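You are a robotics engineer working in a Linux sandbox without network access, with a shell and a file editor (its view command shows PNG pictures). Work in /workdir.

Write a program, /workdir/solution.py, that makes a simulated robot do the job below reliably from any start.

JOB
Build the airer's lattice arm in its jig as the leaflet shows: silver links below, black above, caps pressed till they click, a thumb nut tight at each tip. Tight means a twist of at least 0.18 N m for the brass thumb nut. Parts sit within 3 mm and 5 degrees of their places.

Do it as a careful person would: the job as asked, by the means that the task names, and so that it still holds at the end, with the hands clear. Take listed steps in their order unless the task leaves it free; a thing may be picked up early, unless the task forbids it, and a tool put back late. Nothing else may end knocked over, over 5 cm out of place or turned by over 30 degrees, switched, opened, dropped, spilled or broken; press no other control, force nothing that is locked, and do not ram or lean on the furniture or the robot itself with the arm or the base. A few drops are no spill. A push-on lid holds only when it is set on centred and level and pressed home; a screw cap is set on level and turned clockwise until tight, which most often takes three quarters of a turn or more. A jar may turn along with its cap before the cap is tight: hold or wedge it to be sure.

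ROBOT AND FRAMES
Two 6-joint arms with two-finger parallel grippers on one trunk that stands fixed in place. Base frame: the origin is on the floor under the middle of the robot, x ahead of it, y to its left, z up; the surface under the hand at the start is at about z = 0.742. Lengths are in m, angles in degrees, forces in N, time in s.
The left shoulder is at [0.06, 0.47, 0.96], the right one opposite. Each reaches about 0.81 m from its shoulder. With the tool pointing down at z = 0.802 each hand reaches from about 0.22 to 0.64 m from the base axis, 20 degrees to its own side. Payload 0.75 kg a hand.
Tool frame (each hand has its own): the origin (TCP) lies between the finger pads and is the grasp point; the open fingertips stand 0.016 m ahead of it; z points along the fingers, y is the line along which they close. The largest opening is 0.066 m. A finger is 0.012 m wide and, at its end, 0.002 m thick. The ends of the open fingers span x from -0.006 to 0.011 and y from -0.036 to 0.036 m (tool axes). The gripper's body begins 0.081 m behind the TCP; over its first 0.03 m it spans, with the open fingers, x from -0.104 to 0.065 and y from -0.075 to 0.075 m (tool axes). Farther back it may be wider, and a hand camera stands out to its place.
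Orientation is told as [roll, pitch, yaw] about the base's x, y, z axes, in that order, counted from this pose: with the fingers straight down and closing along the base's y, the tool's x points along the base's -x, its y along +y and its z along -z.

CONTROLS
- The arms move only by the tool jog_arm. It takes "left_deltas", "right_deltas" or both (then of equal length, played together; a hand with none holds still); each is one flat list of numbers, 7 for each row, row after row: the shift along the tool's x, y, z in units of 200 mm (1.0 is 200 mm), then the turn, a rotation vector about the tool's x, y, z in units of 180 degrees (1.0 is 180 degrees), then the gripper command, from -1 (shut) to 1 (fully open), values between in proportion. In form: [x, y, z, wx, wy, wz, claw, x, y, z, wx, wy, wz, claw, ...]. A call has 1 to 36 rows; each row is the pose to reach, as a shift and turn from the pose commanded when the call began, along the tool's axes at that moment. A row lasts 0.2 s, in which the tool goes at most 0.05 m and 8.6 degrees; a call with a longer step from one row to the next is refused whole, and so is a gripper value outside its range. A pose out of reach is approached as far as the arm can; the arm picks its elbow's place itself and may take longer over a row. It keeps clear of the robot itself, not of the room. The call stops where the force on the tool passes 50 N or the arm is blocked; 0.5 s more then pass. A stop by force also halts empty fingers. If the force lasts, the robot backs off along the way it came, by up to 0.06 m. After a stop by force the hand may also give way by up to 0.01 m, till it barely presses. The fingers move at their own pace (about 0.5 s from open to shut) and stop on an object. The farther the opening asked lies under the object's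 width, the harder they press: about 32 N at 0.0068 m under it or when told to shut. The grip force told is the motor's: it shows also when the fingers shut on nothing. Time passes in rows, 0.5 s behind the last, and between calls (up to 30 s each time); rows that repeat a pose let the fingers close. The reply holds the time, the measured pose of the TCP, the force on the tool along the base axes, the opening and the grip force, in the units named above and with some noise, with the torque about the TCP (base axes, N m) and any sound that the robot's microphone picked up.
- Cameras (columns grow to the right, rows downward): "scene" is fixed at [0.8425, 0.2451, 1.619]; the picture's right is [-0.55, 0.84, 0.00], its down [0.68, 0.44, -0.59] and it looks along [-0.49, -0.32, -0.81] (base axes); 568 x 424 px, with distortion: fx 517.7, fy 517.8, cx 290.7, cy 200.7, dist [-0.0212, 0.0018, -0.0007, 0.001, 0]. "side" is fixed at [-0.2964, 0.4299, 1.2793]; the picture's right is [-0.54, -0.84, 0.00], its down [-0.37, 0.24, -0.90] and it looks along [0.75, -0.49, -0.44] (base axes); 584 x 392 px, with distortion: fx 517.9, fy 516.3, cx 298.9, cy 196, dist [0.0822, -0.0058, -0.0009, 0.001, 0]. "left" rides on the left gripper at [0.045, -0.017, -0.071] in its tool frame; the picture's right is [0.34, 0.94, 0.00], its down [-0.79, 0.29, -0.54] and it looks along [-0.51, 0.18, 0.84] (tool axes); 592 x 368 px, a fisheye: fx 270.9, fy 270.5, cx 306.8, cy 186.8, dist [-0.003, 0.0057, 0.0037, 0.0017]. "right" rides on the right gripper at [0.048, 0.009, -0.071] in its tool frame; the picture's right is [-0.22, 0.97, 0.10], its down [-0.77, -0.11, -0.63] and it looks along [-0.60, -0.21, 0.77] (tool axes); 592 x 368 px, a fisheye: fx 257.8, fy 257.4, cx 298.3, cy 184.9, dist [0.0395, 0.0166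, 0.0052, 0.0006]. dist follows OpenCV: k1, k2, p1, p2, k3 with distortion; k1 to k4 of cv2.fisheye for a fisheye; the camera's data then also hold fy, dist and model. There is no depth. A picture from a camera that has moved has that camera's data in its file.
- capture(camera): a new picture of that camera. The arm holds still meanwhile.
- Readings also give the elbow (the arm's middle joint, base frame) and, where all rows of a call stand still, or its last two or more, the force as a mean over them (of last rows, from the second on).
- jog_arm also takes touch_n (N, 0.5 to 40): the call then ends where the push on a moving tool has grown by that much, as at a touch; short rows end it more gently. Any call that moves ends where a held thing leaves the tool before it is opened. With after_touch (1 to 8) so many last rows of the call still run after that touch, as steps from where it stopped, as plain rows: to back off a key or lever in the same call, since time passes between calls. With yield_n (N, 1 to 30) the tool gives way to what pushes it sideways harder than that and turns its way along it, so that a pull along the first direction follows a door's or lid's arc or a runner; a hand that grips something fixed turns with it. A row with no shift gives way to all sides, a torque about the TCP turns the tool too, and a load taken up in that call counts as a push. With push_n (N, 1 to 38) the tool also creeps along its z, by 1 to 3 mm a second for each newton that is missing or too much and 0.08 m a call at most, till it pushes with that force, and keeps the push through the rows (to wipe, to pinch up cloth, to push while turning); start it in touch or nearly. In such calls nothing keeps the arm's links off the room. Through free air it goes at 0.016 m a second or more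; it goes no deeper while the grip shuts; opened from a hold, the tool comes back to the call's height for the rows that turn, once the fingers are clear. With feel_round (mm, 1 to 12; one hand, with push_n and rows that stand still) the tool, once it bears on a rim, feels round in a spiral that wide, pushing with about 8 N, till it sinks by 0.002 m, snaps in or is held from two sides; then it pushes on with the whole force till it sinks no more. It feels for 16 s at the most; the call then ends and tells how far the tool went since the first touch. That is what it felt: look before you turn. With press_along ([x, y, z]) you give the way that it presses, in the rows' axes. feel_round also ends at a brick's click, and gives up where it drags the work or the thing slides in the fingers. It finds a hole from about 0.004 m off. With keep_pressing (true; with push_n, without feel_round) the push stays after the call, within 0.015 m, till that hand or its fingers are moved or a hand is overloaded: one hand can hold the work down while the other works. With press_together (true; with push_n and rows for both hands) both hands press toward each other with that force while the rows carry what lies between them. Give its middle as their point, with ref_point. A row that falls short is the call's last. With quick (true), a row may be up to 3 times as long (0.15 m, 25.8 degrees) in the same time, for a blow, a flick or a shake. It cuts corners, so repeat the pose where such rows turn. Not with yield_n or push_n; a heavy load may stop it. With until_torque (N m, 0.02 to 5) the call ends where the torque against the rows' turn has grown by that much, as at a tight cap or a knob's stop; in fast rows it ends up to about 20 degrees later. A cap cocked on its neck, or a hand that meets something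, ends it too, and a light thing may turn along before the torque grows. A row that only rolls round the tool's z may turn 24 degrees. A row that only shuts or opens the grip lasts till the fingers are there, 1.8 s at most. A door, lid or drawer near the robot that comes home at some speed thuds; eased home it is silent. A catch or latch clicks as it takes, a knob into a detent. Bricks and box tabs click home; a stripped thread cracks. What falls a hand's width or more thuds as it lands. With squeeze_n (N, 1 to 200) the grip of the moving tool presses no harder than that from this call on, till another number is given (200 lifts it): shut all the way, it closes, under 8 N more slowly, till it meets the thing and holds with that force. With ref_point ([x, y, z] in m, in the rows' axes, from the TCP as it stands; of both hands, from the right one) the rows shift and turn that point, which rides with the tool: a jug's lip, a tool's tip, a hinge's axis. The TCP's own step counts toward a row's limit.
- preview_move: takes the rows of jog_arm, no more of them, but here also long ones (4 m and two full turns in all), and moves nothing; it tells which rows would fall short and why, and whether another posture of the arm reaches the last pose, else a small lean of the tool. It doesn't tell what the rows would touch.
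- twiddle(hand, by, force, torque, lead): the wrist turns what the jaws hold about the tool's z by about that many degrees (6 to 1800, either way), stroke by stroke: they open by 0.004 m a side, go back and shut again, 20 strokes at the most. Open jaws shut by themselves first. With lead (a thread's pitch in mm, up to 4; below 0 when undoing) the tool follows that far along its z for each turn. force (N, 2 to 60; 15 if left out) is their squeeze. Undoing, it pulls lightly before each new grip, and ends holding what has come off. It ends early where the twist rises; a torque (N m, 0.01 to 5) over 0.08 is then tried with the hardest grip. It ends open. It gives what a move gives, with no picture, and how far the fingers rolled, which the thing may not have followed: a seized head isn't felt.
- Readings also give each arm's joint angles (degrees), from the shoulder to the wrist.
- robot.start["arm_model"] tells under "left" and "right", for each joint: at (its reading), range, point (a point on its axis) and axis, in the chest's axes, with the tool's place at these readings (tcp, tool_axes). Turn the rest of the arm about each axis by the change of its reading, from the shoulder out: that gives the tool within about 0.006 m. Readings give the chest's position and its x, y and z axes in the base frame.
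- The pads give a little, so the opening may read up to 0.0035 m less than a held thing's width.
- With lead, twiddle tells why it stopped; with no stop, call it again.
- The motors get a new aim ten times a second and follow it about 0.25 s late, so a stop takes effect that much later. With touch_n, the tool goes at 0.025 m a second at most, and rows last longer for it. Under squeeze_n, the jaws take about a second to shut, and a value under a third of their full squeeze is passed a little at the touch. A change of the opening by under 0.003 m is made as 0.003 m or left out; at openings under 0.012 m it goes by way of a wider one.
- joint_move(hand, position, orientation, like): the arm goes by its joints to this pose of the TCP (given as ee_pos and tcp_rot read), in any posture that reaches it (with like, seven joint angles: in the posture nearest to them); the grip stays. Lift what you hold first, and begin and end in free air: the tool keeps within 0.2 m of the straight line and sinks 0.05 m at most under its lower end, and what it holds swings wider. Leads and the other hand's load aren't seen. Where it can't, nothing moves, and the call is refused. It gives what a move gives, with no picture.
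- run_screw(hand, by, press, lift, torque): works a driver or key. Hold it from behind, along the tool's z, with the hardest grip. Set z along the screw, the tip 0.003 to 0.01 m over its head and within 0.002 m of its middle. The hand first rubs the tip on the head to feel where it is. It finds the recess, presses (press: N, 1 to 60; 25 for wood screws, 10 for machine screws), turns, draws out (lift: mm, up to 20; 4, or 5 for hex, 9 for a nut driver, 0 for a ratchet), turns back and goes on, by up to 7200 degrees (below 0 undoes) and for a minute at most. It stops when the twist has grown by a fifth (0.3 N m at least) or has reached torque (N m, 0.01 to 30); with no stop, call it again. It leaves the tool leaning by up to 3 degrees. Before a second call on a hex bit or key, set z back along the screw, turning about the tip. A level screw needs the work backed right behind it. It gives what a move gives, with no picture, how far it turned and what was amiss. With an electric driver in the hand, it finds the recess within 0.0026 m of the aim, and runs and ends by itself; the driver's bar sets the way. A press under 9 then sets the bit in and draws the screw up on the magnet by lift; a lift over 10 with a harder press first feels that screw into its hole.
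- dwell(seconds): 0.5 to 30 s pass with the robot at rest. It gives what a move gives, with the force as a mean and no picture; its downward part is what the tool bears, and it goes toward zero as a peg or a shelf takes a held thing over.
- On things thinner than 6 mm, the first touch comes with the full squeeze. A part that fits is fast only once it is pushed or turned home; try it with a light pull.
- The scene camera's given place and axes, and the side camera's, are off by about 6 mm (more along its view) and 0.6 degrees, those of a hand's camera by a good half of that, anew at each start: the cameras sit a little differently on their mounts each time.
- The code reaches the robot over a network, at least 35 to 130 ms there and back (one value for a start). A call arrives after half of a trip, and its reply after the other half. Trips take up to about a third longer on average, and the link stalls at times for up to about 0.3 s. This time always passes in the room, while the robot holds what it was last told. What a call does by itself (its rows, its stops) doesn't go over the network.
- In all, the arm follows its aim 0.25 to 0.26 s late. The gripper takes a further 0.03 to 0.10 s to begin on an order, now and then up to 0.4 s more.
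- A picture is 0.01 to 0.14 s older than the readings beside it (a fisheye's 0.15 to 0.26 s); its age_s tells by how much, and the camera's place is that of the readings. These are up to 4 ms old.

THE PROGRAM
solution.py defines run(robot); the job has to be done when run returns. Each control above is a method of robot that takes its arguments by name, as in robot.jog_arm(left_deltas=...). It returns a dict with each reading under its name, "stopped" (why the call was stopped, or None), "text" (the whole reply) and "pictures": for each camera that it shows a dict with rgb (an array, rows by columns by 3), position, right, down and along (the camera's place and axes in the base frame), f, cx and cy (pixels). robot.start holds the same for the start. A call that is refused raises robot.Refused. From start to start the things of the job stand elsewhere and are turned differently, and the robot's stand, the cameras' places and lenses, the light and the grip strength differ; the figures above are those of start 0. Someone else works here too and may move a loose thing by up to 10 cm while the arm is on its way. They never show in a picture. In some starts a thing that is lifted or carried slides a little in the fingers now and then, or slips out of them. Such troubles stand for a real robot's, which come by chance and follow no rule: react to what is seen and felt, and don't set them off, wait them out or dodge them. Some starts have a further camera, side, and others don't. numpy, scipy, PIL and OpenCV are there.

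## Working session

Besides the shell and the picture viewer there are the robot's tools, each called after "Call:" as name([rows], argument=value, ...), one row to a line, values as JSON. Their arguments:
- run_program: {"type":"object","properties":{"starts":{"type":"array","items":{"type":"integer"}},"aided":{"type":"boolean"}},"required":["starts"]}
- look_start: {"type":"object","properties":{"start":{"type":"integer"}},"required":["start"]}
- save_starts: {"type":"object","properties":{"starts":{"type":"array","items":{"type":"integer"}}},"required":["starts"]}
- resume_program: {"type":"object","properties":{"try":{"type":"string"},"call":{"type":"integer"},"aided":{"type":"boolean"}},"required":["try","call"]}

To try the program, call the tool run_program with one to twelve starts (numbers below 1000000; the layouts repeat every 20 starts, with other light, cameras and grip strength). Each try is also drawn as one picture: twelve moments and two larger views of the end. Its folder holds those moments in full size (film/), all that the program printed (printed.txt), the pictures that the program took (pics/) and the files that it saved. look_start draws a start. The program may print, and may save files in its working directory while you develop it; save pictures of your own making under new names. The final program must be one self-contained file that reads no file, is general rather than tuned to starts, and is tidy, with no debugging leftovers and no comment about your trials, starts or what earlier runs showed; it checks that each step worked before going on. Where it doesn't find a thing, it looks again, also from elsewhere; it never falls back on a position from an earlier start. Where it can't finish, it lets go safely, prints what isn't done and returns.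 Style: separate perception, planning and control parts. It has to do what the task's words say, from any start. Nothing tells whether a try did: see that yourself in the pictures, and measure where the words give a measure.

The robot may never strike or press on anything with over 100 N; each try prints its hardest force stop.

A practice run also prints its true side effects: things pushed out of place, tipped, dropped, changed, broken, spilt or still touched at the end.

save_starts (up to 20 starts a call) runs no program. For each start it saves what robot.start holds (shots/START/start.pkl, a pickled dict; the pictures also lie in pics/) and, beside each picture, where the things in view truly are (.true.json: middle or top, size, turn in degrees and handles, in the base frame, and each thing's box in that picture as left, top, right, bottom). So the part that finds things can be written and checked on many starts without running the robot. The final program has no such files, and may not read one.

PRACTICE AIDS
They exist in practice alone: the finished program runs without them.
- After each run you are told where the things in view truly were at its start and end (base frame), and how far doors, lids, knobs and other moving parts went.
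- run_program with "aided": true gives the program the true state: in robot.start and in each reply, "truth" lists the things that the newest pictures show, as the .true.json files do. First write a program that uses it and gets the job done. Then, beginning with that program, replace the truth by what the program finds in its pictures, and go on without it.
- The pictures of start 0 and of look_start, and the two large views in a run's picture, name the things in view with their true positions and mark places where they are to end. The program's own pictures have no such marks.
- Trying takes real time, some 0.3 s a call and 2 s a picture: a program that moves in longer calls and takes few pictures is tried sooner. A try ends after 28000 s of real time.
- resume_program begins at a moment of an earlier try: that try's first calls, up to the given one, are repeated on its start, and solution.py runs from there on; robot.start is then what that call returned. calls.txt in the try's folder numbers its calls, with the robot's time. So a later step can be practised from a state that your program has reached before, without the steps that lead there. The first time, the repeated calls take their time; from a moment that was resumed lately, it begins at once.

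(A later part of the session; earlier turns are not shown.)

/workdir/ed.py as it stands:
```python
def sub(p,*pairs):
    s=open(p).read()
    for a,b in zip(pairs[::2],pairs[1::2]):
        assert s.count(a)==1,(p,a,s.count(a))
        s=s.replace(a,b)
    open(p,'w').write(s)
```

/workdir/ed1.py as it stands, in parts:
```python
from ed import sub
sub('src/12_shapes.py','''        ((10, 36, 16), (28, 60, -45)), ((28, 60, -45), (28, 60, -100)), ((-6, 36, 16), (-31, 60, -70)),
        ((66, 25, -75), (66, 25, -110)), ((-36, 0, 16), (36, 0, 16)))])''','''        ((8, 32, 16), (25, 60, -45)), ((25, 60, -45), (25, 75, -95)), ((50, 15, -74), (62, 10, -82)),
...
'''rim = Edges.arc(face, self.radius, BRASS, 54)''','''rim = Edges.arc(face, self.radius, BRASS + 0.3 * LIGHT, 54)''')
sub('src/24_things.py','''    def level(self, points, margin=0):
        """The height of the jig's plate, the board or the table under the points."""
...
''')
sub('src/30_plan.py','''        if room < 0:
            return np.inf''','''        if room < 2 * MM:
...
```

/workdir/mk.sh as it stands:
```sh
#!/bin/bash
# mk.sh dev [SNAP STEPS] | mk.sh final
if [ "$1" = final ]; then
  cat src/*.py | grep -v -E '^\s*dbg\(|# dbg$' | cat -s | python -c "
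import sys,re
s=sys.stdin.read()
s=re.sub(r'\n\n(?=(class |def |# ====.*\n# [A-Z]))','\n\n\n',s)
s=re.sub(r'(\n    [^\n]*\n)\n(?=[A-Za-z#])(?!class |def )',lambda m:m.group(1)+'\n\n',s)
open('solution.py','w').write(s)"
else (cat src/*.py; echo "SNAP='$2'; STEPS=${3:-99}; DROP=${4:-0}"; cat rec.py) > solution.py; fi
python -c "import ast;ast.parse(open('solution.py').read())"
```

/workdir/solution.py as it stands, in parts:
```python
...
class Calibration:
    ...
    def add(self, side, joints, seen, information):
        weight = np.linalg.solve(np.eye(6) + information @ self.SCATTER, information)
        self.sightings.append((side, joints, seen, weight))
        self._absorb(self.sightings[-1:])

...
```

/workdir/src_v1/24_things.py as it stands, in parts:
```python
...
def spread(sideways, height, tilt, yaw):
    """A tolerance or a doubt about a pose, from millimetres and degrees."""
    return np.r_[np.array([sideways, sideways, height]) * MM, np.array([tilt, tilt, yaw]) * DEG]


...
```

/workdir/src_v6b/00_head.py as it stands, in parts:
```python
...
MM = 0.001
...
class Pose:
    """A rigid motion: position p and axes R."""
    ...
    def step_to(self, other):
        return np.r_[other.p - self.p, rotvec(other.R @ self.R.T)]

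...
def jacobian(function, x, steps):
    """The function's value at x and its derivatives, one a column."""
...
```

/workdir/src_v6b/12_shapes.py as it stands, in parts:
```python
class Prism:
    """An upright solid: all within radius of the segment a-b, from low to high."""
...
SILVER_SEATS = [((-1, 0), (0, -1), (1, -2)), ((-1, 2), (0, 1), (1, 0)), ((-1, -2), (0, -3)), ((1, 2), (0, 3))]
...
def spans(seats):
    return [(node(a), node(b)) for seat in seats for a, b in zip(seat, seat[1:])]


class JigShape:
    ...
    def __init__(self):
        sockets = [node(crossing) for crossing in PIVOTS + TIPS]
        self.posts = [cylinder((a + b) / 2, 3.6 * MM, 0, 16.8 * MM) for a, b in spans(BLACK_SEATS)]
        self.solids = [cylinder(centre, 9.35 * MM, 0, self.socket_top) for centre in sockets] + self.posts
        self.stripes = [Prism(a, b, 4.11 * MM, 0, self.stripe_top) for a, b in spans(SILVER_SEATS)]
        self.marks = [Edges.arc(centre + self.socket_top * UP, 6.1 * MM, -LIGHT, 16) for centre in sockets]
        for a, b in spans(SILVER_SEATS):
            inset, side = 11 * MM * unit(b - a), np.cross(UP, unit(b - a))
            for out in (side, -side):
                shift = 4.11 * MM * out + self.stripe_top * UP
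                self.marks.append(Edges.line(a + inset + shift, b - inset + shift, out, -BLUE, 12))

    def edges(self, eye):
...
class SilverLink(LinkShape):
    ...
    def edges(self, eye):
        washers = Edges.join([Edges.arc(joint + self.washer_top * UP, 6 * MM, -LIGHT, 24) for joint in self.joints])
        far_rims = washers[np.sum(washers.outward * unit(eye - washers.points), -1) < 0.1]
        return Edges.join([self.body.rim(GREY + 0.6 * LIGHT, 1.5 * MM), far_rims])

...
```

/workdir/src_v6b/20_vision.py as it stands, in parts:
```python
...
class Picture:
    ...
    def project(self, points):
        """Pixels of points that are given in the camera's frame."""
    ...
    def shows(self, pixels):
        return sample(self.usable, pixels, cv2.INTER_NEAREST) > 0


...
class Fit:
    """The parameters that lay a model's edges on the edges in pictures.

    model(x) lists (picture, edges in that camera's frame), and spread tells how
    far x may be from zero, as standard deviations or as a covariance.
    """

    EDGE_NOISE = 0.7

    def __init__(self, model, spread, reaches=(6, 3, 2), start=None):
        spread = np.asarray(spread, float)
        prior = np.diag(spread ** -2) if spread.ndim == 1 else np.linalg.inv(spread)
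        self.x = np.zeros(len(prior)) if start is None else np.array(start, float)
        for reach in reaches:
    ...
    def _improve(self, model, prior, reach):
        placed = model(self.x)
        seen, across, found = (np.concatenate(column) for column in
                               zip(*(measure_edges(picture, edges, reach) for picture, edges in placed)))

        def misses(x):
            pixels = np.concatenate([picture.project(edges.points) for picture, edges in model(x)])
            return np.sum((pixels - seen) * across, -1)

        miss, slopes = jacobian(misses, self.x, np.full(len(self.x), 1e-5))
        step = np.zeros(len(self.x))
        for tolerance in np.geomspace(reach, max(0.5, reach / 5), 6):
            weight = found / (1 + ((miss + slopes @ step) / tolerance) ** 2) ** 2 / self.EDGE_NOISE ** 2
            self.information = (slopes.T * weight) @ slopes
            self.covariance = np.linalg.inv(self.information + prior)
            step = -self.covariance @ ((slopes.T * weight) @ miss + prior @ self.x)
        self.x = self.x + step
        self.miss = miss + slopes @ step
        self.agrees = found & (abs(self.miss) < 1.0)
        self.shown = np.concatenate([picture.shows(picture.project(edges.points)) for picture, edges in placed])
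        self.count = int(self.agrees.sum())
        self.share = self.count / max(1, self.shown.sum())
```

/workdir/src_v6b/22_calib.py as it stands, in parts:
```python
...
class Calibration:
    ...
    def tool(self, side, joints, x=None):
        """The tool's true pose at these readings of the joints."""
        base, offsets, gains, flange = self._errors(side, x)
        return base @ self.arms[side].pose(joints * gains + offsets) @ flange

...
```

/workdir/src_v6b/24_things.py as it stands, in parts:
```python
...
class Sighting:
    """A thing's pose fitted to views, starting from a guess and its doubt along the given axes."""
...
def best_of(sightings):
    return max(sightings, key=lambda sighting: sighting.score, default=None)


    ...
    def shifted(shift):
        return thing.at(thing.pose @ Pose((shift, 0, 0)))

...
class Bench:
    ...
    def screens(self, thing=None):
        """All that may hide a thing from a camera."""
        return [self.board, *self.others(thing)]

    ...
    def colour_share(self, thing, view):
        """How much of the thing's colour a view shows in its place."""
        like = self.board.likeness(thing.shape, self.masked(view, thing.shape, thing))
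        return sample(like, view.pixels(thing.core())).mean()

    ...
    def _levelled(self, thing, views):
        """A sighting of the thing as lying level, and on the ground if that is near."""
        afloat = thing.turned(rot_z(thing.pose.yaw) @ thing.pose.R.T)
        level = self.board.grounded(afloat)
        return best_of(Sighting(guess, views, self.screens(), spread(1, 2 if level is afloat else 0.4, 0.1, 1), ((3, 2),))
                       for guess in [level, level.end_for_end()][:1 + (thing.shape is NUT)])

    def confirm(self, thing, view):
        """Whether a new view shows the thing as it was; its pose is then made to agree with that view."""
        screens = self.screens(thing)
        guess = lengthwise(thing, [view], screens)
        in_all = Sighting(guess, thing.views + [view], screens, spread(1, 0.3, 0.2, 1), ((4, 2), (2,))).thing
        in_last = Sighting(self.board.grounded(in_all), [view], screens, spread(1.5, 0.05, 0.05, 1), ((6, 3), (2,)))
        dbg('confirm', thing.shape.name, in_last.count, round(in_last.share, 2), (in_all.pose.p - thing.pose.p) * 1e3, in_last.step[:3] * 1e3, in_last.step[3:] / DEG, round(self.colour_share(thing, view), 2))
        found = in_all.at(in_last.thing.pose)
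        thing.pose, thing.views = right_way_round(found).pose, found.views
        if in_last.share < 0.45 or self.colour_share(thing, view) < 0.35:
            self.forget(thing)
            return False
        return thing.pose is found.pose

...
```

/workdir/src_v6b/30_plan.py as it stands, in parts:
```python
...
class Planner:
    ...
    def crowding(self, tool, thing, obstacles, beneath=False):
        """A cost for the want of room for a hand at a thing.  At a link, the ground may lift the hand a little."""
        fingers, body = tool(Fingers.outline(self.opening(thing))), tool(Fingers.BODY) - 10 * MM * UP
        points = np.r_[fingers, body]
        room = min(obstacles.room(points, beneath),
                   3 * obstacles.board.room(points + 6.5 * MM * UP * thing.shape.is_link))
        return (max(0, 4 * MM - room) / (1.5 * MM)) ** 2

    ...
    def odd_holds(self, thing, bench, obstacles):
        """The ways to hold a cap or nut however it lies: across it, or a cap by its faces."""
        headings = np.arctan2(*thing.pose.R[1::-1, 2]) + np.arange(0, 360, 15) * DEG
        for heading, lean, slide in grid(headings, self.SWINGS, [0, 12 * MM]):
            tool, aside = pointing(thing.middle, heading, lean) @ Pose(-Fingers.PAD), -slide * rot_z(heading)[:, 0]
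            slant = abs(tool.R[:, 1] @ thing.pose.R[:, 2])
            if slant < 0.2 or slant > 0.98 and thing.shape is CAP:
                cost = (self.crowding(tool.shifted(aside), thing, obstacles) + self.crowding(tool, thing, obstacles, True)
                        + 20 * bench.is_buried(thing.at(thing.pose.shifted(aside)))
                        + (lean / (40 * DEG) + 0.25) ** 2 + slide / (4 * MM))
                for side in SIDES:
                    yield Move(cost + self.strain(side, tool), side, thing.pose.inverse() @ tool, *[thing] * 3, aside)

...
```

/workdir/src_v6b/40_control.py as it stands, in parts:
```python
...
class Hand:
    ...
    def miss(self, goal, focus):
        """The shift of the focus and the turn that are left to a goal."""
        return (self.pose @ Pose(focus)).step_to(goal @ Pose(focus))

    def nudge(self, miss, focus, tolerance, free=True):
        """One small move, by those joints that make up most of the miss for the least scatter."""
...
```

```bash
cd /workdir && cat src/22_calib.py src/40_control.py
```

```text
# =============================================================================
# Perception: the jig, and where the hands and their cameras truly are
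# =============================================================================

class View:
    """A picture with the true pose of its camera and, for a hand's camera, of the tool."""

    def __init__(self, picture, camera, tool=None):
        self.picture, self.camera, self.tool = picture, camera, tool
        self.into = camera.inverse()

    def pixels(self, points):
        return self.picture.project(self.into(points))

    def shows(self, points):
        return self.picture.shows(self.pixels(points))

    def looks(self, points):
        return qualities(sample(self.picture.rgb, self.pixels(points)))

    def without(self, things):
        """A copy of the view in which the things count as hidden."""
        picture = copy.copy(self.picture)
        picture.usable = picture.usable.copy()
        for thing in things:
            for solid in thing.shape.solids:
                rim = solid.rim(GREY, 4 * MM).points
                corners = thing.point(np.r_[rim, rim - (solid.high - solid.low) * UP])
                if self.shows(corners).any():
                    picture.cover(self.into(corners), margin=1)
        return View(picture, self.camera, self.tool)

    def edges_of(self, thing, screens=()):
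        """The thing's edges, in its own frame, that this view should show."""
        edges = thing.shape.edges(thing.local(self.camera.p))
        pixels = self.pixels(thing.point(edges.points))
        apart = np.diff(np.cumsum(norm(np.diff(pixels, axis=0, prepend=0))) // 2.5, prepend=0) > 0
        edges = edges[apart & self.picture.shows(pixels)]
        points = thing.point(edges.points)
        hidden = np.zeros(len(edges), bool)
        for other in [thing, *screens]:
            if other.pose.tilt < 30 * DEG:
                hidden |= other.hides(points, self.camera.p, -0.3 * MM if other is thing else 0.8 * MM)
        return edges[~hidden]


def best_nudge(view, edges, pivot, covariance):
    """The shift and turn about the pivot that lay the edges best on the picture."""
    seen = edges.placed(view.into)
    return seek(lambda points, stage: edge_support(view.picture, seen, view.into(points), (7, 4, 2)[stage]),
                edges.points, pivot, covariance)


def find_jig(views, level):
    """The jig's rough pose: the blue oblong with less blue all round it."""
    cell = 4 * MM
    xs, ys = np.arange(0.15, 0.8, cell), np.arange(-0.5, 0.5, cell)
    points = grid(xs, ys, [level]).reshape(len(xs), len(ys), 3)
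    blue, seen = 0, 0
    for view in views:
        looks, shown = view.looks(points) @ BLUE, view.shows(points)
        if shown.any():
            blue = blue + shown * np.clip((looks - np.percentile(looks[shown], 60) - 0.2) / 0.3, 0, 1)
            seen = seen + shown
    blue = np.float32(blue / np.maximum(seen, 1))
    offsets = grid(np.arange(-45, 46) * cell, np.arange(-65, 66) * cell, [0]).reshape(91, 131, 3)
    best, pose = 0.4, None
    for yaw in np.arange(-24, 25, 2) * DEG:
        beyond = np.max((abs(offsets @ rot_z(yaw)) - JIG.half)[..., :2], -1)
        inside, around = beyond < 0, (beyond > 0) & (beyond < 0.035)
        score = cv2.filter2D(blue, -1, np.float32(inside / inside.sum() - around / around.sum()))
        if score.max() > best:
            best, pose = score.max(), Pose(points.reshape(-1, 3)[score.argmax()], rot_z(yaw))
    return pose


class Calibration:
    """The jig's pose and scale and both arms' errors, fitted to all sightings of the jig.

    An arm's errors are the shift and tilt of its base, each joint's offset and
    gain, and the shift and tilt of its tool.  From here on, poses are in the
    jig's frame.
    """

    JIG_SPREAD = np.r_[0.02, 0.02, 0.012, 2 * DEG, 0.06]
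    ARM_SPREAD = np.r_[[1 * MM] * 3, [0.25 * DEG] * 2, np.array([1, 0.6, 0.6, 3, 3, 3]) * DEG,
                       [0.004] * 6, [0.6 * MM] * 3, [0.3 * DEG] * 2]
    SCATTER = np.diag(np.repeat([0.3 * MM, 0.08 * DEG], 3) ** 2)
    ERRORS = {"left": slice(5, 27), "right": slice(27, 49)}

    def __init__(self, arms):
        self.arms, self.rough_jig = arms, Pose()
        self.mounts, self.lenses = {}, {}
        self.sightings = []
        self.x = np.zeros(49)
        self.refit()

    @property
    def scale(self):
        return 1 + self.x[4]

    @property
    def jig(self):
        return Thing(JIG, Pose(), self.scale)

    def base(self, x=None):
        """The pose of the robot's base frame."""
        x = self.x if x is None else x
        return self.rough_jig.nudged(np.r_[x[:3], 0, 0, x[3]]).inverse()

    def _errors(self, side, x):
        errors = (self.x if x is None else x)[self.ERRORS[side]]
        shoulder = Pose(self.arms[side].shoulder)
        base = self.base(x) @ shoulder.nudged(np.r_[errors[:5], 0]) @ shoulder.inverse()
        return base, errors[5:11], 1 + errors[11:17], Pose().nudged(np.r_[errors[17:], 0])

    def tool(self, side, joints, x=None):
        """The tool's true pose at these readings of the joints."""
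        base, offsets, gains, flange = self._errors(side, x)
        return base @ self.arms[side].pose(joints * gains + offsets) @ flange

    def joints(self, side, tool):
        """The readings of the joints at which the tool truly has this pose."""
        base, offsets, gains, flange = self._errors(side, None)
        return (self.arms[side].joints(base.inverse() @ tool @ flange.inverse()) - offsets) / gains

    def in_sight(self, side, points):
        """Whether points of the tool's frame are all in the picture of the hand's camera."""
        return View(self.lenses[side], self.mounts[side]).shows(points).all()

    def _in_jig(self, side, joints, seen):
        """The step from a camera's pose over the unscaled jig to the expected one, with its derivatives."""
        def miss(x):
            camera = self.tool(side, joints, x) @ self.mounts[side]
            return seen.step_to(Pose(camera.p / (1 + x[4]), camera.R))
        return jacobian(miss, self.x, np.full(len(self.x), 1e-5))

    def _covariance(self, slide):
        """The parameters' covariance if the jig may have slid about that far on the table."""
        covariance = np.linalg.inv(self.information)
        covariance[:4, :4] += np.diag(np.array([slide, slide, 0, slide / JIG.half[1]]) ** 2)
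        return covariance

    def loosen(self, slide):
        self.information = np.linalg.inv(self._covariance(slide))
        self.pull = self.information @ self.x

    def expect(self, side, joints, slide):
        """The camera's pose over the unscaled jig, and the covariance of its error."""
        camera = self.tool(side, joints) @ self.mounts[side]
        pose = Pose(camera.p / self.scale, camera.R)
        slopes = self._in_jig(side, joints, pose)[1]
        return pose, slopes @ self._covariance(slide) @ slopes.T + self.SCATTER

    def add(self, side, joints, seen, information):
        weight = np.linalg.solve(np.eye(6) + information @ self.SCATTER, information)
        self.sightings.append((side, joints, seen, weight))
        self._absorb(self.sightings[-1:])

    def refit(self):
        """Takes all sightings in anew, starting from the present estimate."""
        self.information = np.diag(np.r_[self.JIG_SPREAD, self.ARM_SPREAD, self.ARM_SPREAD] ** -2.0)
        self.pull = np.zeros(len(self.x))
        self._absorb(self.sightings)

    def _absorb(self, sightings):
        for side, joints, seen, weight in sightings:
            miss, slopes = self._in_jig(side, joints, seen)
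            self.information += slopes.T @ weight @ slopes
            self.pull += slopes.T @ weight @ (slopes @ self.x - miss)
        self.x = np.linalg.solve(self.information, self.pull)


class HandCamera:
    """Turns a hand camera's pictures into views, and calibrates itself on the way."""

    MOUNT_SPREAD = np.r_[2 * MM, 2 * MM, 5 * MM, [0.35 * DEG] * 3]
    FULL_OPENING = 0.066

    def __init__(self, side, start, calibration):
        self.side, self.calibration = side, calibration
        calibration.lenses[side] = Picture(start["pictures"][side])
        self.told_mount = calibration.arms[side].read_pose(start).inverse() @ calibration.lenses[side].told
        calibration.mounts[side] = self.told_mount
        self.finger_pictures = []
        self.whites = []

    def view(self, data, joints, opening, things, held=None):
        """held is the thing in the fingers, with its pose in the tool's frame."""
        if opening > self.FULL_OPENING - 0.5 * MM and len(self.finger_pictures) < 5:
            self.finger_pictures.append((Picture(data), Fingers.edges(opening)))
            self._fit_mount()
        mount = self.calibration.mounts[self.side]
        picture = Picture(data, np.median(self.whites, 0) if self.whites else (1, 1, 1))
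        for hull in Fingers.hulls(opening):
            picture.cover(mount.inverse()(hull))
        if held:
            things = [*things, Thing(held.shape, self.calibration.tool(self.side, joints) @ held.pose, held.scale)]
        sighted = self._sight_jig(picture, joints, things, 0) or self._sight_jig(picture, joints, things, 6 * MM)
        self.saw_jig = sighted is not None  # dbg
        camera = sighted or self.calibration.tool(self.side, joints) @ mount
        view = View(picture, camera, camera @ mount.inverse())
        if sighted and len(self.whites) < 6:
            self._note_white(View(Picture(data), camera), view)
        return view

    def _fit_mount(self):
        """Finds the camera's place on the hand from the outlines of the open fingers."""
        steps = np.arange(-7, 7.1) * MM
        shifts = grid(steps, steps, 2.2 * steps)
        support = 0
        for picture, edges in self.finger_pictures[-3:]:
            seen = edges[::2].placed(self.told_mount.inverse())
            support = support + edge_support(picture, seen, seen.points - shifts[:, None], 3)

        def model(x):
            into = (self.told_mount @ Pose().nudged(x)).inverse()
            return [(picture, edges.placed(into)) for picture, edges in self.finger_pictures]

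        fit = Fit(model, self.MOUNT_SPREAD, (4, 2), np.r_[shifts[np.argmax(support)], 0, 0, 0])
        self.calibration.mounts[self.side] = self.told_mount @ Pose().nudged(fit.x)
        self.calibration.refit()

    def _sight_jig(self, picture, joints, things, slide):
        """The camera's pose by the jig's outlines, or None if too little of them shows."""
        expected, covariance = self.calibration.expect(self.side, joints, slide)

        def scaled(pose):
            return Pose(pose.p * self.calibration.scale, pose.R)

        def visible(step):
            return View(picture, scaled(expected.nudged(step))).edges_of(self.calibration.jig, things)

        step, stages = np.zeros(6), [(4, 2)]
        least_count, least_share = (90, 0.8) if slide else (40, 0.6)
        doubt = np.sqrt(np.trace(covariance[3:, 3:]) + np.trace(covariance[:3, :3]) / expected.p[2] ** 2)
        if doubt > 0.8 * DEG and len(visible(step)) > least_count:
            edges = visible(step)
            nudge = best_nudge(View(picture, expected), edges[::len(edges) // 120 + 1], expected.p, covariance)
            step, stages = -np.r_[rot(-nudge[3:]) @ nudge[:3], nudge[3:]], [(8, 5), (3, 2)]
        for reaches in stages:
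            edges = visible(step)
            if len(edges) < least_count:
                return None
            fit = Fit(lambda x: [(picture, edges.placed(expected.nudged(x).inverse()))], covariance, reaches, step)
            step = fit.x
        self.fit = fit  # dbg
        if fit.share < least_share or step @ np.linalg.solve(covariance, step) > 60:
            return None
        unpulled = np.linalg.solve(fit.information + 1e-3 * np.linalg.inv(covariance),
                                   np.linalg.solve(fit.covariance, step))
        if slide:
            dbg('JIG SLID', step[:3] * 1e3, step[3:] / DEG)
            self.calibration.loosen(slide)
        self.calibration.add(self.side, joints, expected.nudged(unpulled), fit.information)
        return scaled(expected.nudged(step))

    def _note_white(self, raw, view):
        """Notes the colour cast, which shows on the jig's white stripes."""
        points = np.concatenate([np.linspace(a, b, 11)[3:-3] for a, b in spans(SILVER_SEATS)])
        points = self.calibration.jig.point(points + JIG.stripe_top * UP)
        colours = sample(raw.picture.rgb, raw.pixels(points))[view.shows(points)]
        colours = colours[colours.max(1) < 240]
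        if len(colours) > 3:
            self.whites.append(np.median(colours / colours.mean(1, keepdims=True), 0))


# =============================================================================
# Control
# =============================================================================

class Interrupted(Failed):
    """A call ended before its last row."""


class Microphone:
    """Counts how often caps are heard to snap on and to pop off again."""

    def __init__(self):
        self.snaps = self.pops = 0

    def listen(self, reply):
        sounds = " ".join(line for line in reply["text"].splitlines() if line.startswith("heard"))
        self.snaps += sounds.count("snap")
        self.pops += sounds.count("pop")
        return reply


class Friction:
    """How far a joint's command has to lie from where the joint is to come to rest."""

    FORWARD = np.array([0.13, -0.25, 0.05, 0.16, 0.2, 0.18]) * DEG
    BACKWARD = np.array([-0.13, -2.6, -0.75, -0.16, -0.2, -0.18]) * DEG
    SCATTER = np.array([0.07, 0.07, 0.17, 0.14, 0.16, 0.2]) * DEG
    LEEWAY = 0.3 * DEG

    def __init__(self, arm):
        self.arm = arm
        self.learnt = np.zeros((3, 6))

    def lead(self, q, ways):
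        """The lead at posture q for joints that go forward (1) or backward (-1), or stay (0)."""
        _, points, axes = self.arm.frames(q)
        upper, fore, tool = np.cross([unit(points[2] - points[1]), axes[3], axes[5]], -UP)
        sag = -DEG * np.array([0, (1.2 * upper + 0.8 * fore + 0.16 * tool) @ axes[1] - 1.6,
                               (1.2 * fore + 0.24 * tool) @ axes[2] - 1.08,
                               0.55 * tool @ axes[3], 0.45 * tool @ axes[4], 0])
        drift, forward, backward = self.learnt + [sag, self.FORWARD, self.BACKWARD]
        resting = np.maximum((forward + backward) / 2, forward - 0.6 * DEG)
        return drift + np.select([ways > 0, ways < 0], [forward, backward], resting)

    def learn(self, before, after, aim, ways):
        """Takes in how the joints came to rest after a free move, also those that moved unasked."""
        ways = np.where((ways == 0) & (abs(after - before) > 0.15 * DEG), np.sign(after - before), ways)
        surplus = np.clip(aim - after - self.lead(after, ways), -0.5 * DEG, 0.5 * DEG)
        moved = (after - before) * ways > 0.06 * DEG
        surplus *= moved | (surplus * ways > 0)
        drift, forward, backward = self.learnt
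        self.learnt = np.clip([0.9 * drift + 0.25 * surplus, 0.99 * forward + 0.1 * surplus * (ways > 0),
                               0.99 * backward + 0.1 * surplus * (ways < 0)], -self.LEEWAY, self.LEEWAY)


class Hand:
    """Moves one hand to true poses, making up for the joints' friction and sag."""

    STIFFNESS = np.array([200, 235, 400, 100, 180, 10.4])

    def __init__(self, robot, side, calibration, microphone):
        self.robot, self.side, self.calibration, self.microphone = robot, side, calibration, microphone
        self.arm = calibration.arms[side]
        self.friction = Friction(self.arm)
        self.claw = 1.0
        self.trim = Pose()
        self._read(robot.start)
        self.aim, self.aim_known = self.joints, False

    @property
    def pose(self):
        return self.trim @ self.calibration.tool(self.side, self.joints)

    def seen_at(self, pose):
        """Corrects the hand's pose, for moves nearby, by what its camera showed."""
        self.trim = pose @ self.calibration.tool(self.side, self.joints).inverse()

    def _posture(self, pose):
        return self.calibration.joints(self.side, self.trim.inverse() @ pose)

    def _rates(self, focus):
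        return jacobian(lambda turns: (self.pose @ Pose(focus)).step_to(
            self.trim @ self.calibration.tool(self.side, self.joints + turns) @ Pose(focus)), np.zeros(6), [1e-5] * 6)[1]

    def _read(self, reply):
        self.joints = self.arm.read_joints(reply)
        self.opening = reply[self.side + "_gripper_width"]
        self.force = np.array(reply[self.side + "_force"])  # dbg
        self.twist = reply[self.side + "_moment"][2]
        self.microphone.listen(reply)

    def _lose_aim(self):
        self.aim, self.aim_known = self.joints + self.friction.lead(self.joints, np.zeros(6)), False

    def _regain_aim(self):
        """Makes the commanded pose known again by an absolute move on the spot."""
        if self.aim_known:
            return
        pose = self.arm.pose(self.aim)
        angles = Rotation.from_matrix(pose.R @ rot_y(np.pi)).as_euler("xyz", degrees=True)
        try:
            reply = self.robot.joint_move(hand=self.side, position=pose.p.tolist(), orientation=angles.tolist())
        except self.robot.Refused:
            return
        self._read(reply)
        self.aim_known = not reply["stopped"]

    def _play(self, aims, rest=0):
        """Commands these joint angles one after the other, then rests for some rows."""
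        rows, last = [], self.aim
        for aim in aims:
            step = self.arm.pose(last).step_to(self.arm.pose(aim))
            row_turn = (22 if np.array_equal(aim[:5], last[:5]) else 8) * DEG
            count = int(max(norm(step[:3]) / 0.045, max(norm(step[3:]), *abs(aim - last)) / row_turn)) + 1
            rows += list(np.linspace(last, aim, count + 1)[1:])
            last = aim
        rows += [last] * rest
        for first in range(0, len(rows), 36):
            start, deltas = self.arm.pose(self.aim).inverse(), []
            for aim in rows[first:first + 36]:
                step = start @ self.arm.pose(aim)
                deltas += np.round(np.r_[step.p / 0.2, rotvec(step.R) / np.pi, self.claw], 8).tolist()
            reply = self.robot.jog_arm(**{self.side + "_deltas": deltas})
            self._read(reply)
            self.aim = aim
            if reply["stopped"] or "out of reach" in reply["text"]:
                self._lose_aim()
                raise Interrupted(f"the {self.side} hand was stopped: {reply['stopped'] or 'out of reach'}")

    def _follow(self, path, rest):
        """Takes the joints along a path of postures."""
        aims, last, ways = [], self.joints, np.zeros(6)
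        turned_at = self.joints
        for q in path:
            new = np.where(abs(q - last) > 0.03 * DEG, np.sign(q - last), ways)
            turned_at = np.where(new != ways, last, turned_at)
            if not aims:
                aims.append(last + self.friction.lead(last, new))
            aims.append(q + self.friction.lead(q, new))
            last, ways = q, new
        self._play(aims, rest)
        self.friction.learn(turned_at, self.joints, self.aim, ways * (abs(last - turned_at) > 0.5 * DEG))

    def travel(self, goal):
        """Goes through free air to a pose, turning about the vertical the way that the wrist allows."""
        self._regain_aim()
        self.trim = Pose()
        start, turns = self.pose, self._posture(goal) - self.joints
        by_joints = turns[0] - turns[5]
        yaw = by_joints + wrap(Pose(R=goal.R @ start.R.T).yaw - by_joints)
        tilt = rotvec(rot_z(-yaw) @ goal.R @ start.R.T)
        count = int(max(norm(goal.p - start.p) / 0.025, np.hypot(yaw, norm(tilt)) / (5 * DEG))) + 2
        shares = (1 - np.cos(np.linspace(0, np.pi, count + 1)[1:])) / 2
        self._follow([self._posture(Pose(start.p + share * (goal.p - start.p),
                                         rot_z(share * yaw) @ rot(share * tilt) @ start.R))
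                      for share in shares], rest=2)
        self._regain_aim()

    def glide(self, goal, focus=(0, 0, 0), pace=0.008, turn_pace=4 * DEG, rest=1):
        """Moves to a pose so that the focus, a point of the tool, goes in a straight line."""
        start, end = self.pose @ Pose(focus), goal @ Pose(focus)
        step = start.step_to(end)
        count = int(max(norm(step[:3]) / pace, norm(step[3:]) / turn_pace)) + 1
        poses = (start.nudged(step * k / count) @ Pose(focus).inverse() for k in range(1, count + 1))
        self._follow([self._posture(pose) for pose in poses], rest)

    def miss(self, goal, focus):
        """The shift of the focus and the turn that are left to a goal."""
        return (self.pose @ Pose(focus)).step_to(goal @ Pose(focus))

    def nudge(self, miss, focus, tolerance, free=True):
        """One small move, by those joints that make up most of the miss for the least scatter."""
        rates = self._rates(focus) / tolerance[:, None]
        wanted = miss / tolerance
        best, turns = np.inf, None
        for chosen in grid(*[[0, 1]] * 6)[1:]:
            part = rates * chosen
            trial = np.linalg.solve(part.T @ part + np.eye(6) / (4 * DEG) ** 2, part.T @ wanted)
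            left = abs(part @ trial - wanted)
            cost = np.sum(left ** 2 + 10 * np.maximum(0, left - 0.7) ** 2) + np.sum((part * Friction.SCATTER) ** 2)
            if cost < best:
                best, turns = cost, trial
        before, ways = self.joints, np.sign(turns)
        self._play([before + turns + self.friction.lead(before, ways)])
        if free:
            self.friction.learn(before, self.joints, self.aim, ways)

    def settle(self, goal, focus, tolerance, tries=16):
        """Nudges until the miss is within the tolerance, which widens slowly; tells if it got there."""
        for attempt in range(tries):
            miss = self.miss(goal, focus)
            share = miss / tolerance
            dbg('  settle',miss[:3]*1e3,miss[3:]/DEG)
            if max(norm(share[:2]), abs(share[2:]).max()) < 1 + 0.6 * attempt / tries:
                return True
            self.nudge(miss, focus, tolerance)
        return False

    def sink(self, goal, focus, tolerance, stride=2.5 * MM):
        """Goes down toward a goal in short steps until something bears the hand; tells the height left."""
        stalls, miss = 0, self.miss(goal, focus)
        while stalls < 3 and miss[2] < 1.5 * MM:
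            before = miss[2]
            miss[2] = -stride * (1 + 0.7 * stalls)
            self.nudge(miss, focus, tolerance, free=False)
            miss = self.miss(goal, focus)
            dbg('  sink',miss[:3]*1e3,miss[3:]/DEG,self.force)
            stalls = stalls + 1 if miss[2] - before < 0.5 * MM else 0
        return -miss[2]

    def press(self, pose, force, sideways=(0, 0)):
        """Presses down, and sideways, with so many newtons at the pose's place and the hand's present height."""
        q = self._posture(pose.raised(self.pose.p[2] - pose.p[2]))
        levers = self.trim.R @ self.calibration.base().R @ self.arm.rates(q, Fingers.PAD)[:3]
        ways = -np.sign(levers[2]) * (abs(levers[2]) > 0.03)
        self._play([q + self.friction.lead(q, ways) + np.r_[sideways, -force] @ levers / self.STIFFNESS])

    def unwind(self):
        """Rolls the wrist anticlockwise, as far as it goes."""
        self._play([np.r_[self.aim[:5], -160 * DEG]])

    def wind(self, centre, lead, stride, torque):
        """Screws clockwise about an upright axis, as far as the wrist goes; tells if the torque was reached."""
        start, focus, angle, twists = self.pose, self.pose.inverse()(centre), 0, [0, 0, 0]
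        while self.joints[5] < 145 * DEG and angle < 2 * np.pi:
            angle += min(stride, 162 * DEG - self.joints[5]) if twists[-1] < 0.45 * torque else 5 * DEG
            screwed = Pose(centre, rot_z(-angle)).raised(-lead * angle / (2 * np.pi))
            self.glide(screwed @ start.shifted(-centre), focus, turn_pace=7.2 * DEG, rest=0)
            twists.append(self.twist)
            dbg('  wind', round(angle / DEG), self.twist, round((self.aim - self.joints)[5] / DEG, 2), self.force, round(self.opening * 1e3, 1))
            if self.twist > torque or min(twists[-4:]) > 0.75 * torque:
                return True
        return False

    def open_to(self, opening):
        self.claw = float(np.clip(2 * opening / HandCamera.FULL_OPENING - 1, -1, 1))
        self._play([self.aim], rest=2)

    def holds(self, thing):
        return self.claw == -1 and max(thing.width - 5 * MM, 0.5 * MM) < self.opening < thing.width + 1.5 * MM


class Rig:
    """Both hands and their cameras.  One hand at a time is over the bench."""

    BENCH_LEVEL = 0.757
    PICTURE_AGE = 0.26

    def __init__(self, robot):
        self.robot, self.microphone, self.side = robot, Microphone(), None
        self.calibration = Calibration({side: ArmModel(side, robot.start) for side in SIDES})
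        self.hands = {side: Hand(robot, side, self.calibration, self.microphone) for side in SIDES}
        self.cameras = {side: HandCamera(side, robot.start, self.calibration) for side in SIDES}

    @property
    def hand(self):
        return self.hands[self.side]

    def _capture(self, camera):
        """A picture from after the last move had ended."""
        time.sleep(self.PICTURE_AGE)
        return self.microphone.listen(self.robot.capture(camera=camera))["pictures"][camera]

    def _park(self, side):
        self.hands[side].travel(self.calibration.base() @ mirrored(side, 0.3, 0.36, 0.93, -20, 0))

    def get_bearings(self):
        """Finds the jig roughly with the fixed cameras, once the hands are out of their way."""
        first = {side: (self.robot.start["pictures"][side], hand.joints, hand.opening)
                 for side, hand in self.hands.items()}
        for side in SIDES:
            self._park(side)
        cameras = [camera for camera in ("scene", "side") if camera in self.robot.start["pictures"]]
        for names in (cameras, cameras + list(SIDES)):
            pictures = [Picture(self._capture(name)) for name in names]
            rough = find_jig([View(picture, picture.told) for picture in pictures], self.BENCH_LEVEL)
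            if rough:
                break
        else:
            raise Failed("the jig was not found")
        self.calibration.rough_jig = rough
        for side in SIDES:
            self.cameras[side].view(*first[side], things=())

    def use(self, side):
        """Parks the hand that is over the bench, unless it is this one."""
        if self.side not in (None, side):
            self._park(self.side)
        self.side = side

    def look(self, things=(), held=None):
        """A view from where the hand is."""
        view = self.cameras[self.side].view(self._capture(self.side), self.hand.joints, self.hand.opening, things, held)
        self.hand.seen_at(view.tool)
        keep(self, view, things, held)  # dbg
        return view

    def look_from(self, side, tool, things=()):
        """A view from a pose, or from as near to it as the hand gets."""
        self.use(side)
        with contextlib.suppress(Interrupted):
            self.hand.travel(tool)
        return self.look(things)
```

```bash
cd /workdir && cat ed.py && python - <<'E'
from ed import sub
sub('src/24_things.py','''        if in_last.share < 0.45 or self.colour_share(thing, view) < 0.35:''','''        if in_last.share < 0.45 or self.colour_share(thing, view) < 0.35 and not thing.shape.toppled:''',
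'''        return best_of(Sighting(guess, views, self.screens(), spread(1, 2 if level is afloat else 0.4, 0.1, 1), ((3, 2),))
''','''        doubt = spread(1, 2 if level is afloat else 0.4, 0.1, 1)
        return best_of(Sighting(guess, views, self.screens(), doubt, ((3, 2),))
''')
sub('src/30_plan.py','''                cost = (self.crowding(tool.shifted(aside), thing, obstacles) + self.crowding(tool, thing, obstacles, True)
''','''                cost = (self.crowding(tool.shifted(aside), thing, obstacles)
                        + self.crowding(tool, thing, obstacles, beneath=True)
''')
sub('src/40_control.py','''        return jacobian(lambda turns: (self.pose @ Pose(focus)).step_to(
            self.trim @ self.calibration.tool(self.side, self.joints + turns) @ Pose(focus)), np.zeros(6), [1e-5] * 6)[1]
''','''        """Shift of the focus, and the tool's turn, for a turn of each joint."""
        def step(turns):
            return self.miss(self.trim @ self.calibration.tool(self.side, self.joints + turns), focus)
        return jacobian(step, np.zeros(6), [1e-5] * 6)[1]
''','''        """Nudges until the miss is within the tolerance, which widens slowly; tells if it got there."""''','''        """Nudges until the miss is within the tolerance, which widens slowly."""''',
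'''                return True
            self.nudge(miss, focus, tolerance)
        return False
''','''                return
            self.nudge(miss, focus, tolerance)
''')
sub('src/12_shapes.py','''        self.stripes = [Prism(a, b, 4.11 * MM, 0, self.stripe_top) for a, b in spans(SILVER_SEATS)]
''','')
sub('src/20_vision.py','''        self.miss = miss + slopes @ step
        self.agrees = found & (abs(self.miss) < 1.0)
        self.shown = np.concatenate([picture.shows(picture.project(edges.points)) for picture, edges in placed])
        self.count = int(self.agrees.sum())
        self.share = self.count / max(1, self.shown.sum())
''','''        shown = sum(picture.shows(picture.project(edges.points)).sum() for picture, edges in placed)
        self.count = int(np.sum(found & (abs(miss + slopes @ step) < 1.0)))
        self.share = self.count / max(1, shown)
''','''    far x may be from zero, as standard deviations or as a covariance.
''','''    far x may be from zero, as standard deviations or as a covariance.  count is
    the number of edge points that then agree, and share their part of those shown.
''')
E
grep -n "stripes\|\.agrees\|\.shown\|fit\.miss" src/*.py rec.py; ./mk.sh dev /workdir/runs/033_start10/snap365.pkl 1 0; sed -n 380,392p runs/033_start10/calls.txt | cut -c1-100
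```

```text
def sub(p,*pairs):
    s=open(p).read()
    for a,b in zip(pairs[::2],pairs[1::2]):
        assert s.count(a)==1,(p,a,s.count(a))
        s=s.replace(a,b)
    open(p,'w').write(s)
src/22_calib.py:259:        """Notes the colour cast, which shows on the jig's white stripes."""
380 724.4 s jog_arm
381 732.2 s jog_arm
382 733.3 s jog_arm
383 734.7 s jog_arm
384 737.0 s jog_arm
385 744.8 s jog_arm
386 745.9 s jog_arm
387 746.7 s jog_arm
388 748.1 s jog_arm
389 750.2 s jog_arm
390 751.6 s jog_arm
391 758.1 s jog_arm
392 758.5 s capture
```

Call:
resume_program(try="033_start10", call=390)

```text
start 10: the program ran to its end; ended at 1111 s after 184 calls; force stops 0; side effects: none; picture: runs/034_start10/film.png
truly, at the start (base frame, m): long silver link middle [0.463, 0.318, 0.78], turned -90.0 degrees; long silver link middle [0.428, 0.33, 0.78], turned 92.0 degrees; short silver link middle [0.394, 0.334, 0.782], turned 96.0 degrees; short silver link middle [0.35, 0.326, 0.782], turned -77.0 degrees; long black link middle [0.499, -0.288, 0.776], turned -82.0 degrees; long black link middle [0.449, -0.286, 0.776], turned -83.0 degrees; short black link middle [0.394, -0.291, 0.776], turned 107.0 degrees; short black link middle [0.346, -0.289, 0.776], turned 87.0 degrees; red pivot cap middle [0.312, 0.102, 0.766], turned 16.0 degrees; red pivot cap middle [0.307, 0.059, 0.766], turned 115.0 degrees; red pivot cap middle [0.302, 0.022, 0.766], turned 53.0 degrees; red pivot cap middle [0.312, -0.155, 0.766], turned 70.0 degrees; red pivot cap middle [0.344, 0.112, 0.766], turned 173.0 degrees; red pivot cap middle [0.341, 0.067, 0.766], turned 160.0 degrees; brass thumb nut middle [0.326, 0.205, 0.766], turned 119.0 degrees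; red pivot cap middle [0.346, -0.063, 0.766], turned 120.0 degrees
truly, at the end (base frame, m): long silver link middle [0.46, 0.077, 0.785], turned 132.0 degrees; long silver link middle [0.463, -0.033, 0.785], turned 132.0 degrees; short silver link middle [0.442, -0.116, 0.787], turned 132.0 degrees; short silver link middle [0.481, 0.16, 0.787], turned -48.0 degrees; long black link middle [0.499, -0.288, 0.776], turned -82.0 degrees; long black link middle [0.449, -0.286, 0.776], turned -83.0 degrees; short black link middle [0.394, -0.291, 0.776], turned 107.0 degrees; short black link middle [0.346, -0.289, 0.776], turned 87.0 degrees; red pivot cap middle [0.312, 0.102, 0.766], turned 16.0 degrees; red pivot cap middle [0.307, 0.059, 0.766], turned 115.0 degrees; red pivot cap middle [0.302, 0.022, 0.766], turned 53.0 degrees; red pivot cap middle [0.312, -0.155, 0.766], turned 70.0 degrees; red pivot cap middle [0.344, 0.112, 0.766], turned 173.0 degrees; red pivot cap middle [0.341, 0.067, 0.766], turned 160.0 degrees; brass thumb nut middle [0.326, 0.205, 0.766], turned 119.0 degrees; red pivot cap middle [0.346, -0.063, 0.766], turned 120.0 degrees
moved left
moved right
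3 the short silver link does not lie as it was seen
```

```bash
cd /workdir && cp -r src src_v7 && ./mk.sh final && wc -l solution.py && awk 'length>120{print FILENAME": "FNR": "length}' solution.py; python -m pyflakes solution.py 2>&1 | head; python -m pycodestyle --max-line-length=120 solution.py 2>&1 | head -20; grep -n -i -E "dbg|keep\(|snapshot|start [0-9]|trial|pickle|open\(" solution.py; python - <<'E'
import ast,re
s=open('/workdir/solution.py').read(); t=ast.parse(s)
names=set()
for n in ast.walk(t):
    if isinstance(n,(ast.FunctionDef,ast.ClassDef)): names.add(n.name)
    if isinstance(n,ast.Attribute) and isinstance(n.ctx,ast.Store): names.add(n.attr)
    if isinstance(n,ast.Name) and isinstance(n.ctx,ast.Store): names.add(n.id)
    if isinstance(n,ast.arg): names.add(n.arg)
loads=set()
for n in ast.walk(t):
    if isinstance(n,ast.Attribute) and isinstance(n.ctx,ast.Load): loads.add(n.attr)
    if isinstance(n,ast.Name) and isinstance(n.ctx,ast.Load): loads.add(n.id)
print(sorted(names-loads))
# unused locals / args per function
for f in ast.walk(t):
    if isinstance(f,ast.FunctionDef):
        st={n.id for n in ast.walk(f) if isinstance(n,ast.Name) and isinstance(n.ctx,ast.Store)}|{a.arg for a in f.args.args}
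        ld={n.id for n in ast.walk(f) if isinstance(n,ast.Name) and isinstance(n.ctx,ast.Load)}
        if st-ld-{'_'}: print(f.name,f.lineno,st-ld-{'_'})
L=s.split('\n')
for i,l in enumerate(L):
    if re.match(r'(class|def) ',l) and not (L[i-1]=='' and L[i-2]=='' and L[i-3]!=''): print('blank',i+1,l)
E
grep -n -B3 -A3 "^# ====" solution.py | head -120
```

```text
2395 solution.py
python3.13: No module named pyflakes
python3.13: No module named pycodestyle
1926:            trial = np.linalg.solve(part.T @ part + np.eye(6) / (4 * DEG) ** 2, part.T @ wanted)
1927:            left = abs(part @ trial - wanted)
1930:                best, turns = cost, trial
['_', '__call__', '__getitem__', '__len__', '__matmul__', 'run']
edges 359 {'eye'}
edges 381 {'eye'}
27-    """A step did not work; the text says why."""
28-
29-
30:# =============================================================================
31-# Geometry
32:# =============================================================================
33-
34-
35-def rot_y(angle):
--
140-    return value, np.stack(columns, -1)
141-
142-
143:# =============================================================================
144-# Shapes of the things
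145:# =============================================================================
146-
147-# The qualities of a colour (see qualities()).  An edge's contrast tells which of
148-# them are higher inside the outline than outside.
--
641-        return q + np.linalg.solve(rates.T @ rates + np.eye(6), rates.T @ miss)
642-
643-
644:# =============================================================================
645-# Perception: pictures and the fitting of outlines
646:# =============================================================================
647-
648-
649-class Picture:
--
793-        self.share = self.count / max(1, shown)
794-
795-
796:# =============================================================================
797-# Perception: the jig, and where the hands and their cameras truly are
798:# =============================================================================
799-
800-
801-class View:
--
1058-            self.whites.append(np.median(colours / colours.mean(1, keepdims=True), 0))
1059-
1060-
1061:# =============================================================================
1062-# Perception: the board and the things on it
1063:# =============================================================================
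1064-
1065-
1066-class Board:
--
1419-                self.forget(thing)
1420-
1421-
1422:# =============================================================================
1423-# Planning
1424:# =============================================================================
1425-
1426-CRUISE = 52 * MM
1427-
--
1744-        return moves[0] if moves else None
1745-
1746-
1747:# =============================================================================
1748-# Control
1749:# =============================================================================
1750-
1751-
1752-class Interrupted(Failed):
--
2046-        return self.look(things)
2047-
2048-
2049:# =============================================================================
2050-# The job
2051:# =============================================================================
2052-
2053-
2054-class Scout:
```

```bash
cd /workdir && sed -i 's/\btrial\b/option/g' src/40_control.py && rm -rf src_v7 && cp -r src src_v7 && ./mk.sh final && cp solution.py final_v7.py && sed -n 2268,2300p solution.py
```

```text
        self.rig.calibration.loosen(0.5 * MM)
        return held and Thing(held.shape, tool @ held.pose, held.scale)

    def let_go(self):
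        """Frees the hand after a trouble; a thing that it carries goes back where it came from."""
        hand, origin, self.origin = self.rig.hand, self.origin, None
        if origin and hand.holds(self.held):
            hand.glide(above(hand.pose))
            hand.travel(above(origin))
            hand.glide(origin.raised(10 * MM))
            hand.sink(origin, Fingers.PAD, spread(1, 1, 2, 2))
        self.release()


class Job:
    """Follows the leaflet step by step."""

    ATTEMPTS = 12

    def __init__(self, robot):
        self.troubles = Failed, robot.Refused
        self.rig = Rig(robot)
        self.planner = Planner(self.rig.calibration)
        self.scout = Scout(self.rig, self.planner)
        self.bench = self.fitter = None

    @property
    def open_steps(self):
        return [step for step in LEAFLET if not self.bench or step not in self.bench.fitted]

    @property
    def clicks_wanting(self):
        """By how many the fitted caps outnumber those that, by ear, have snapped on and stayed on."""
```

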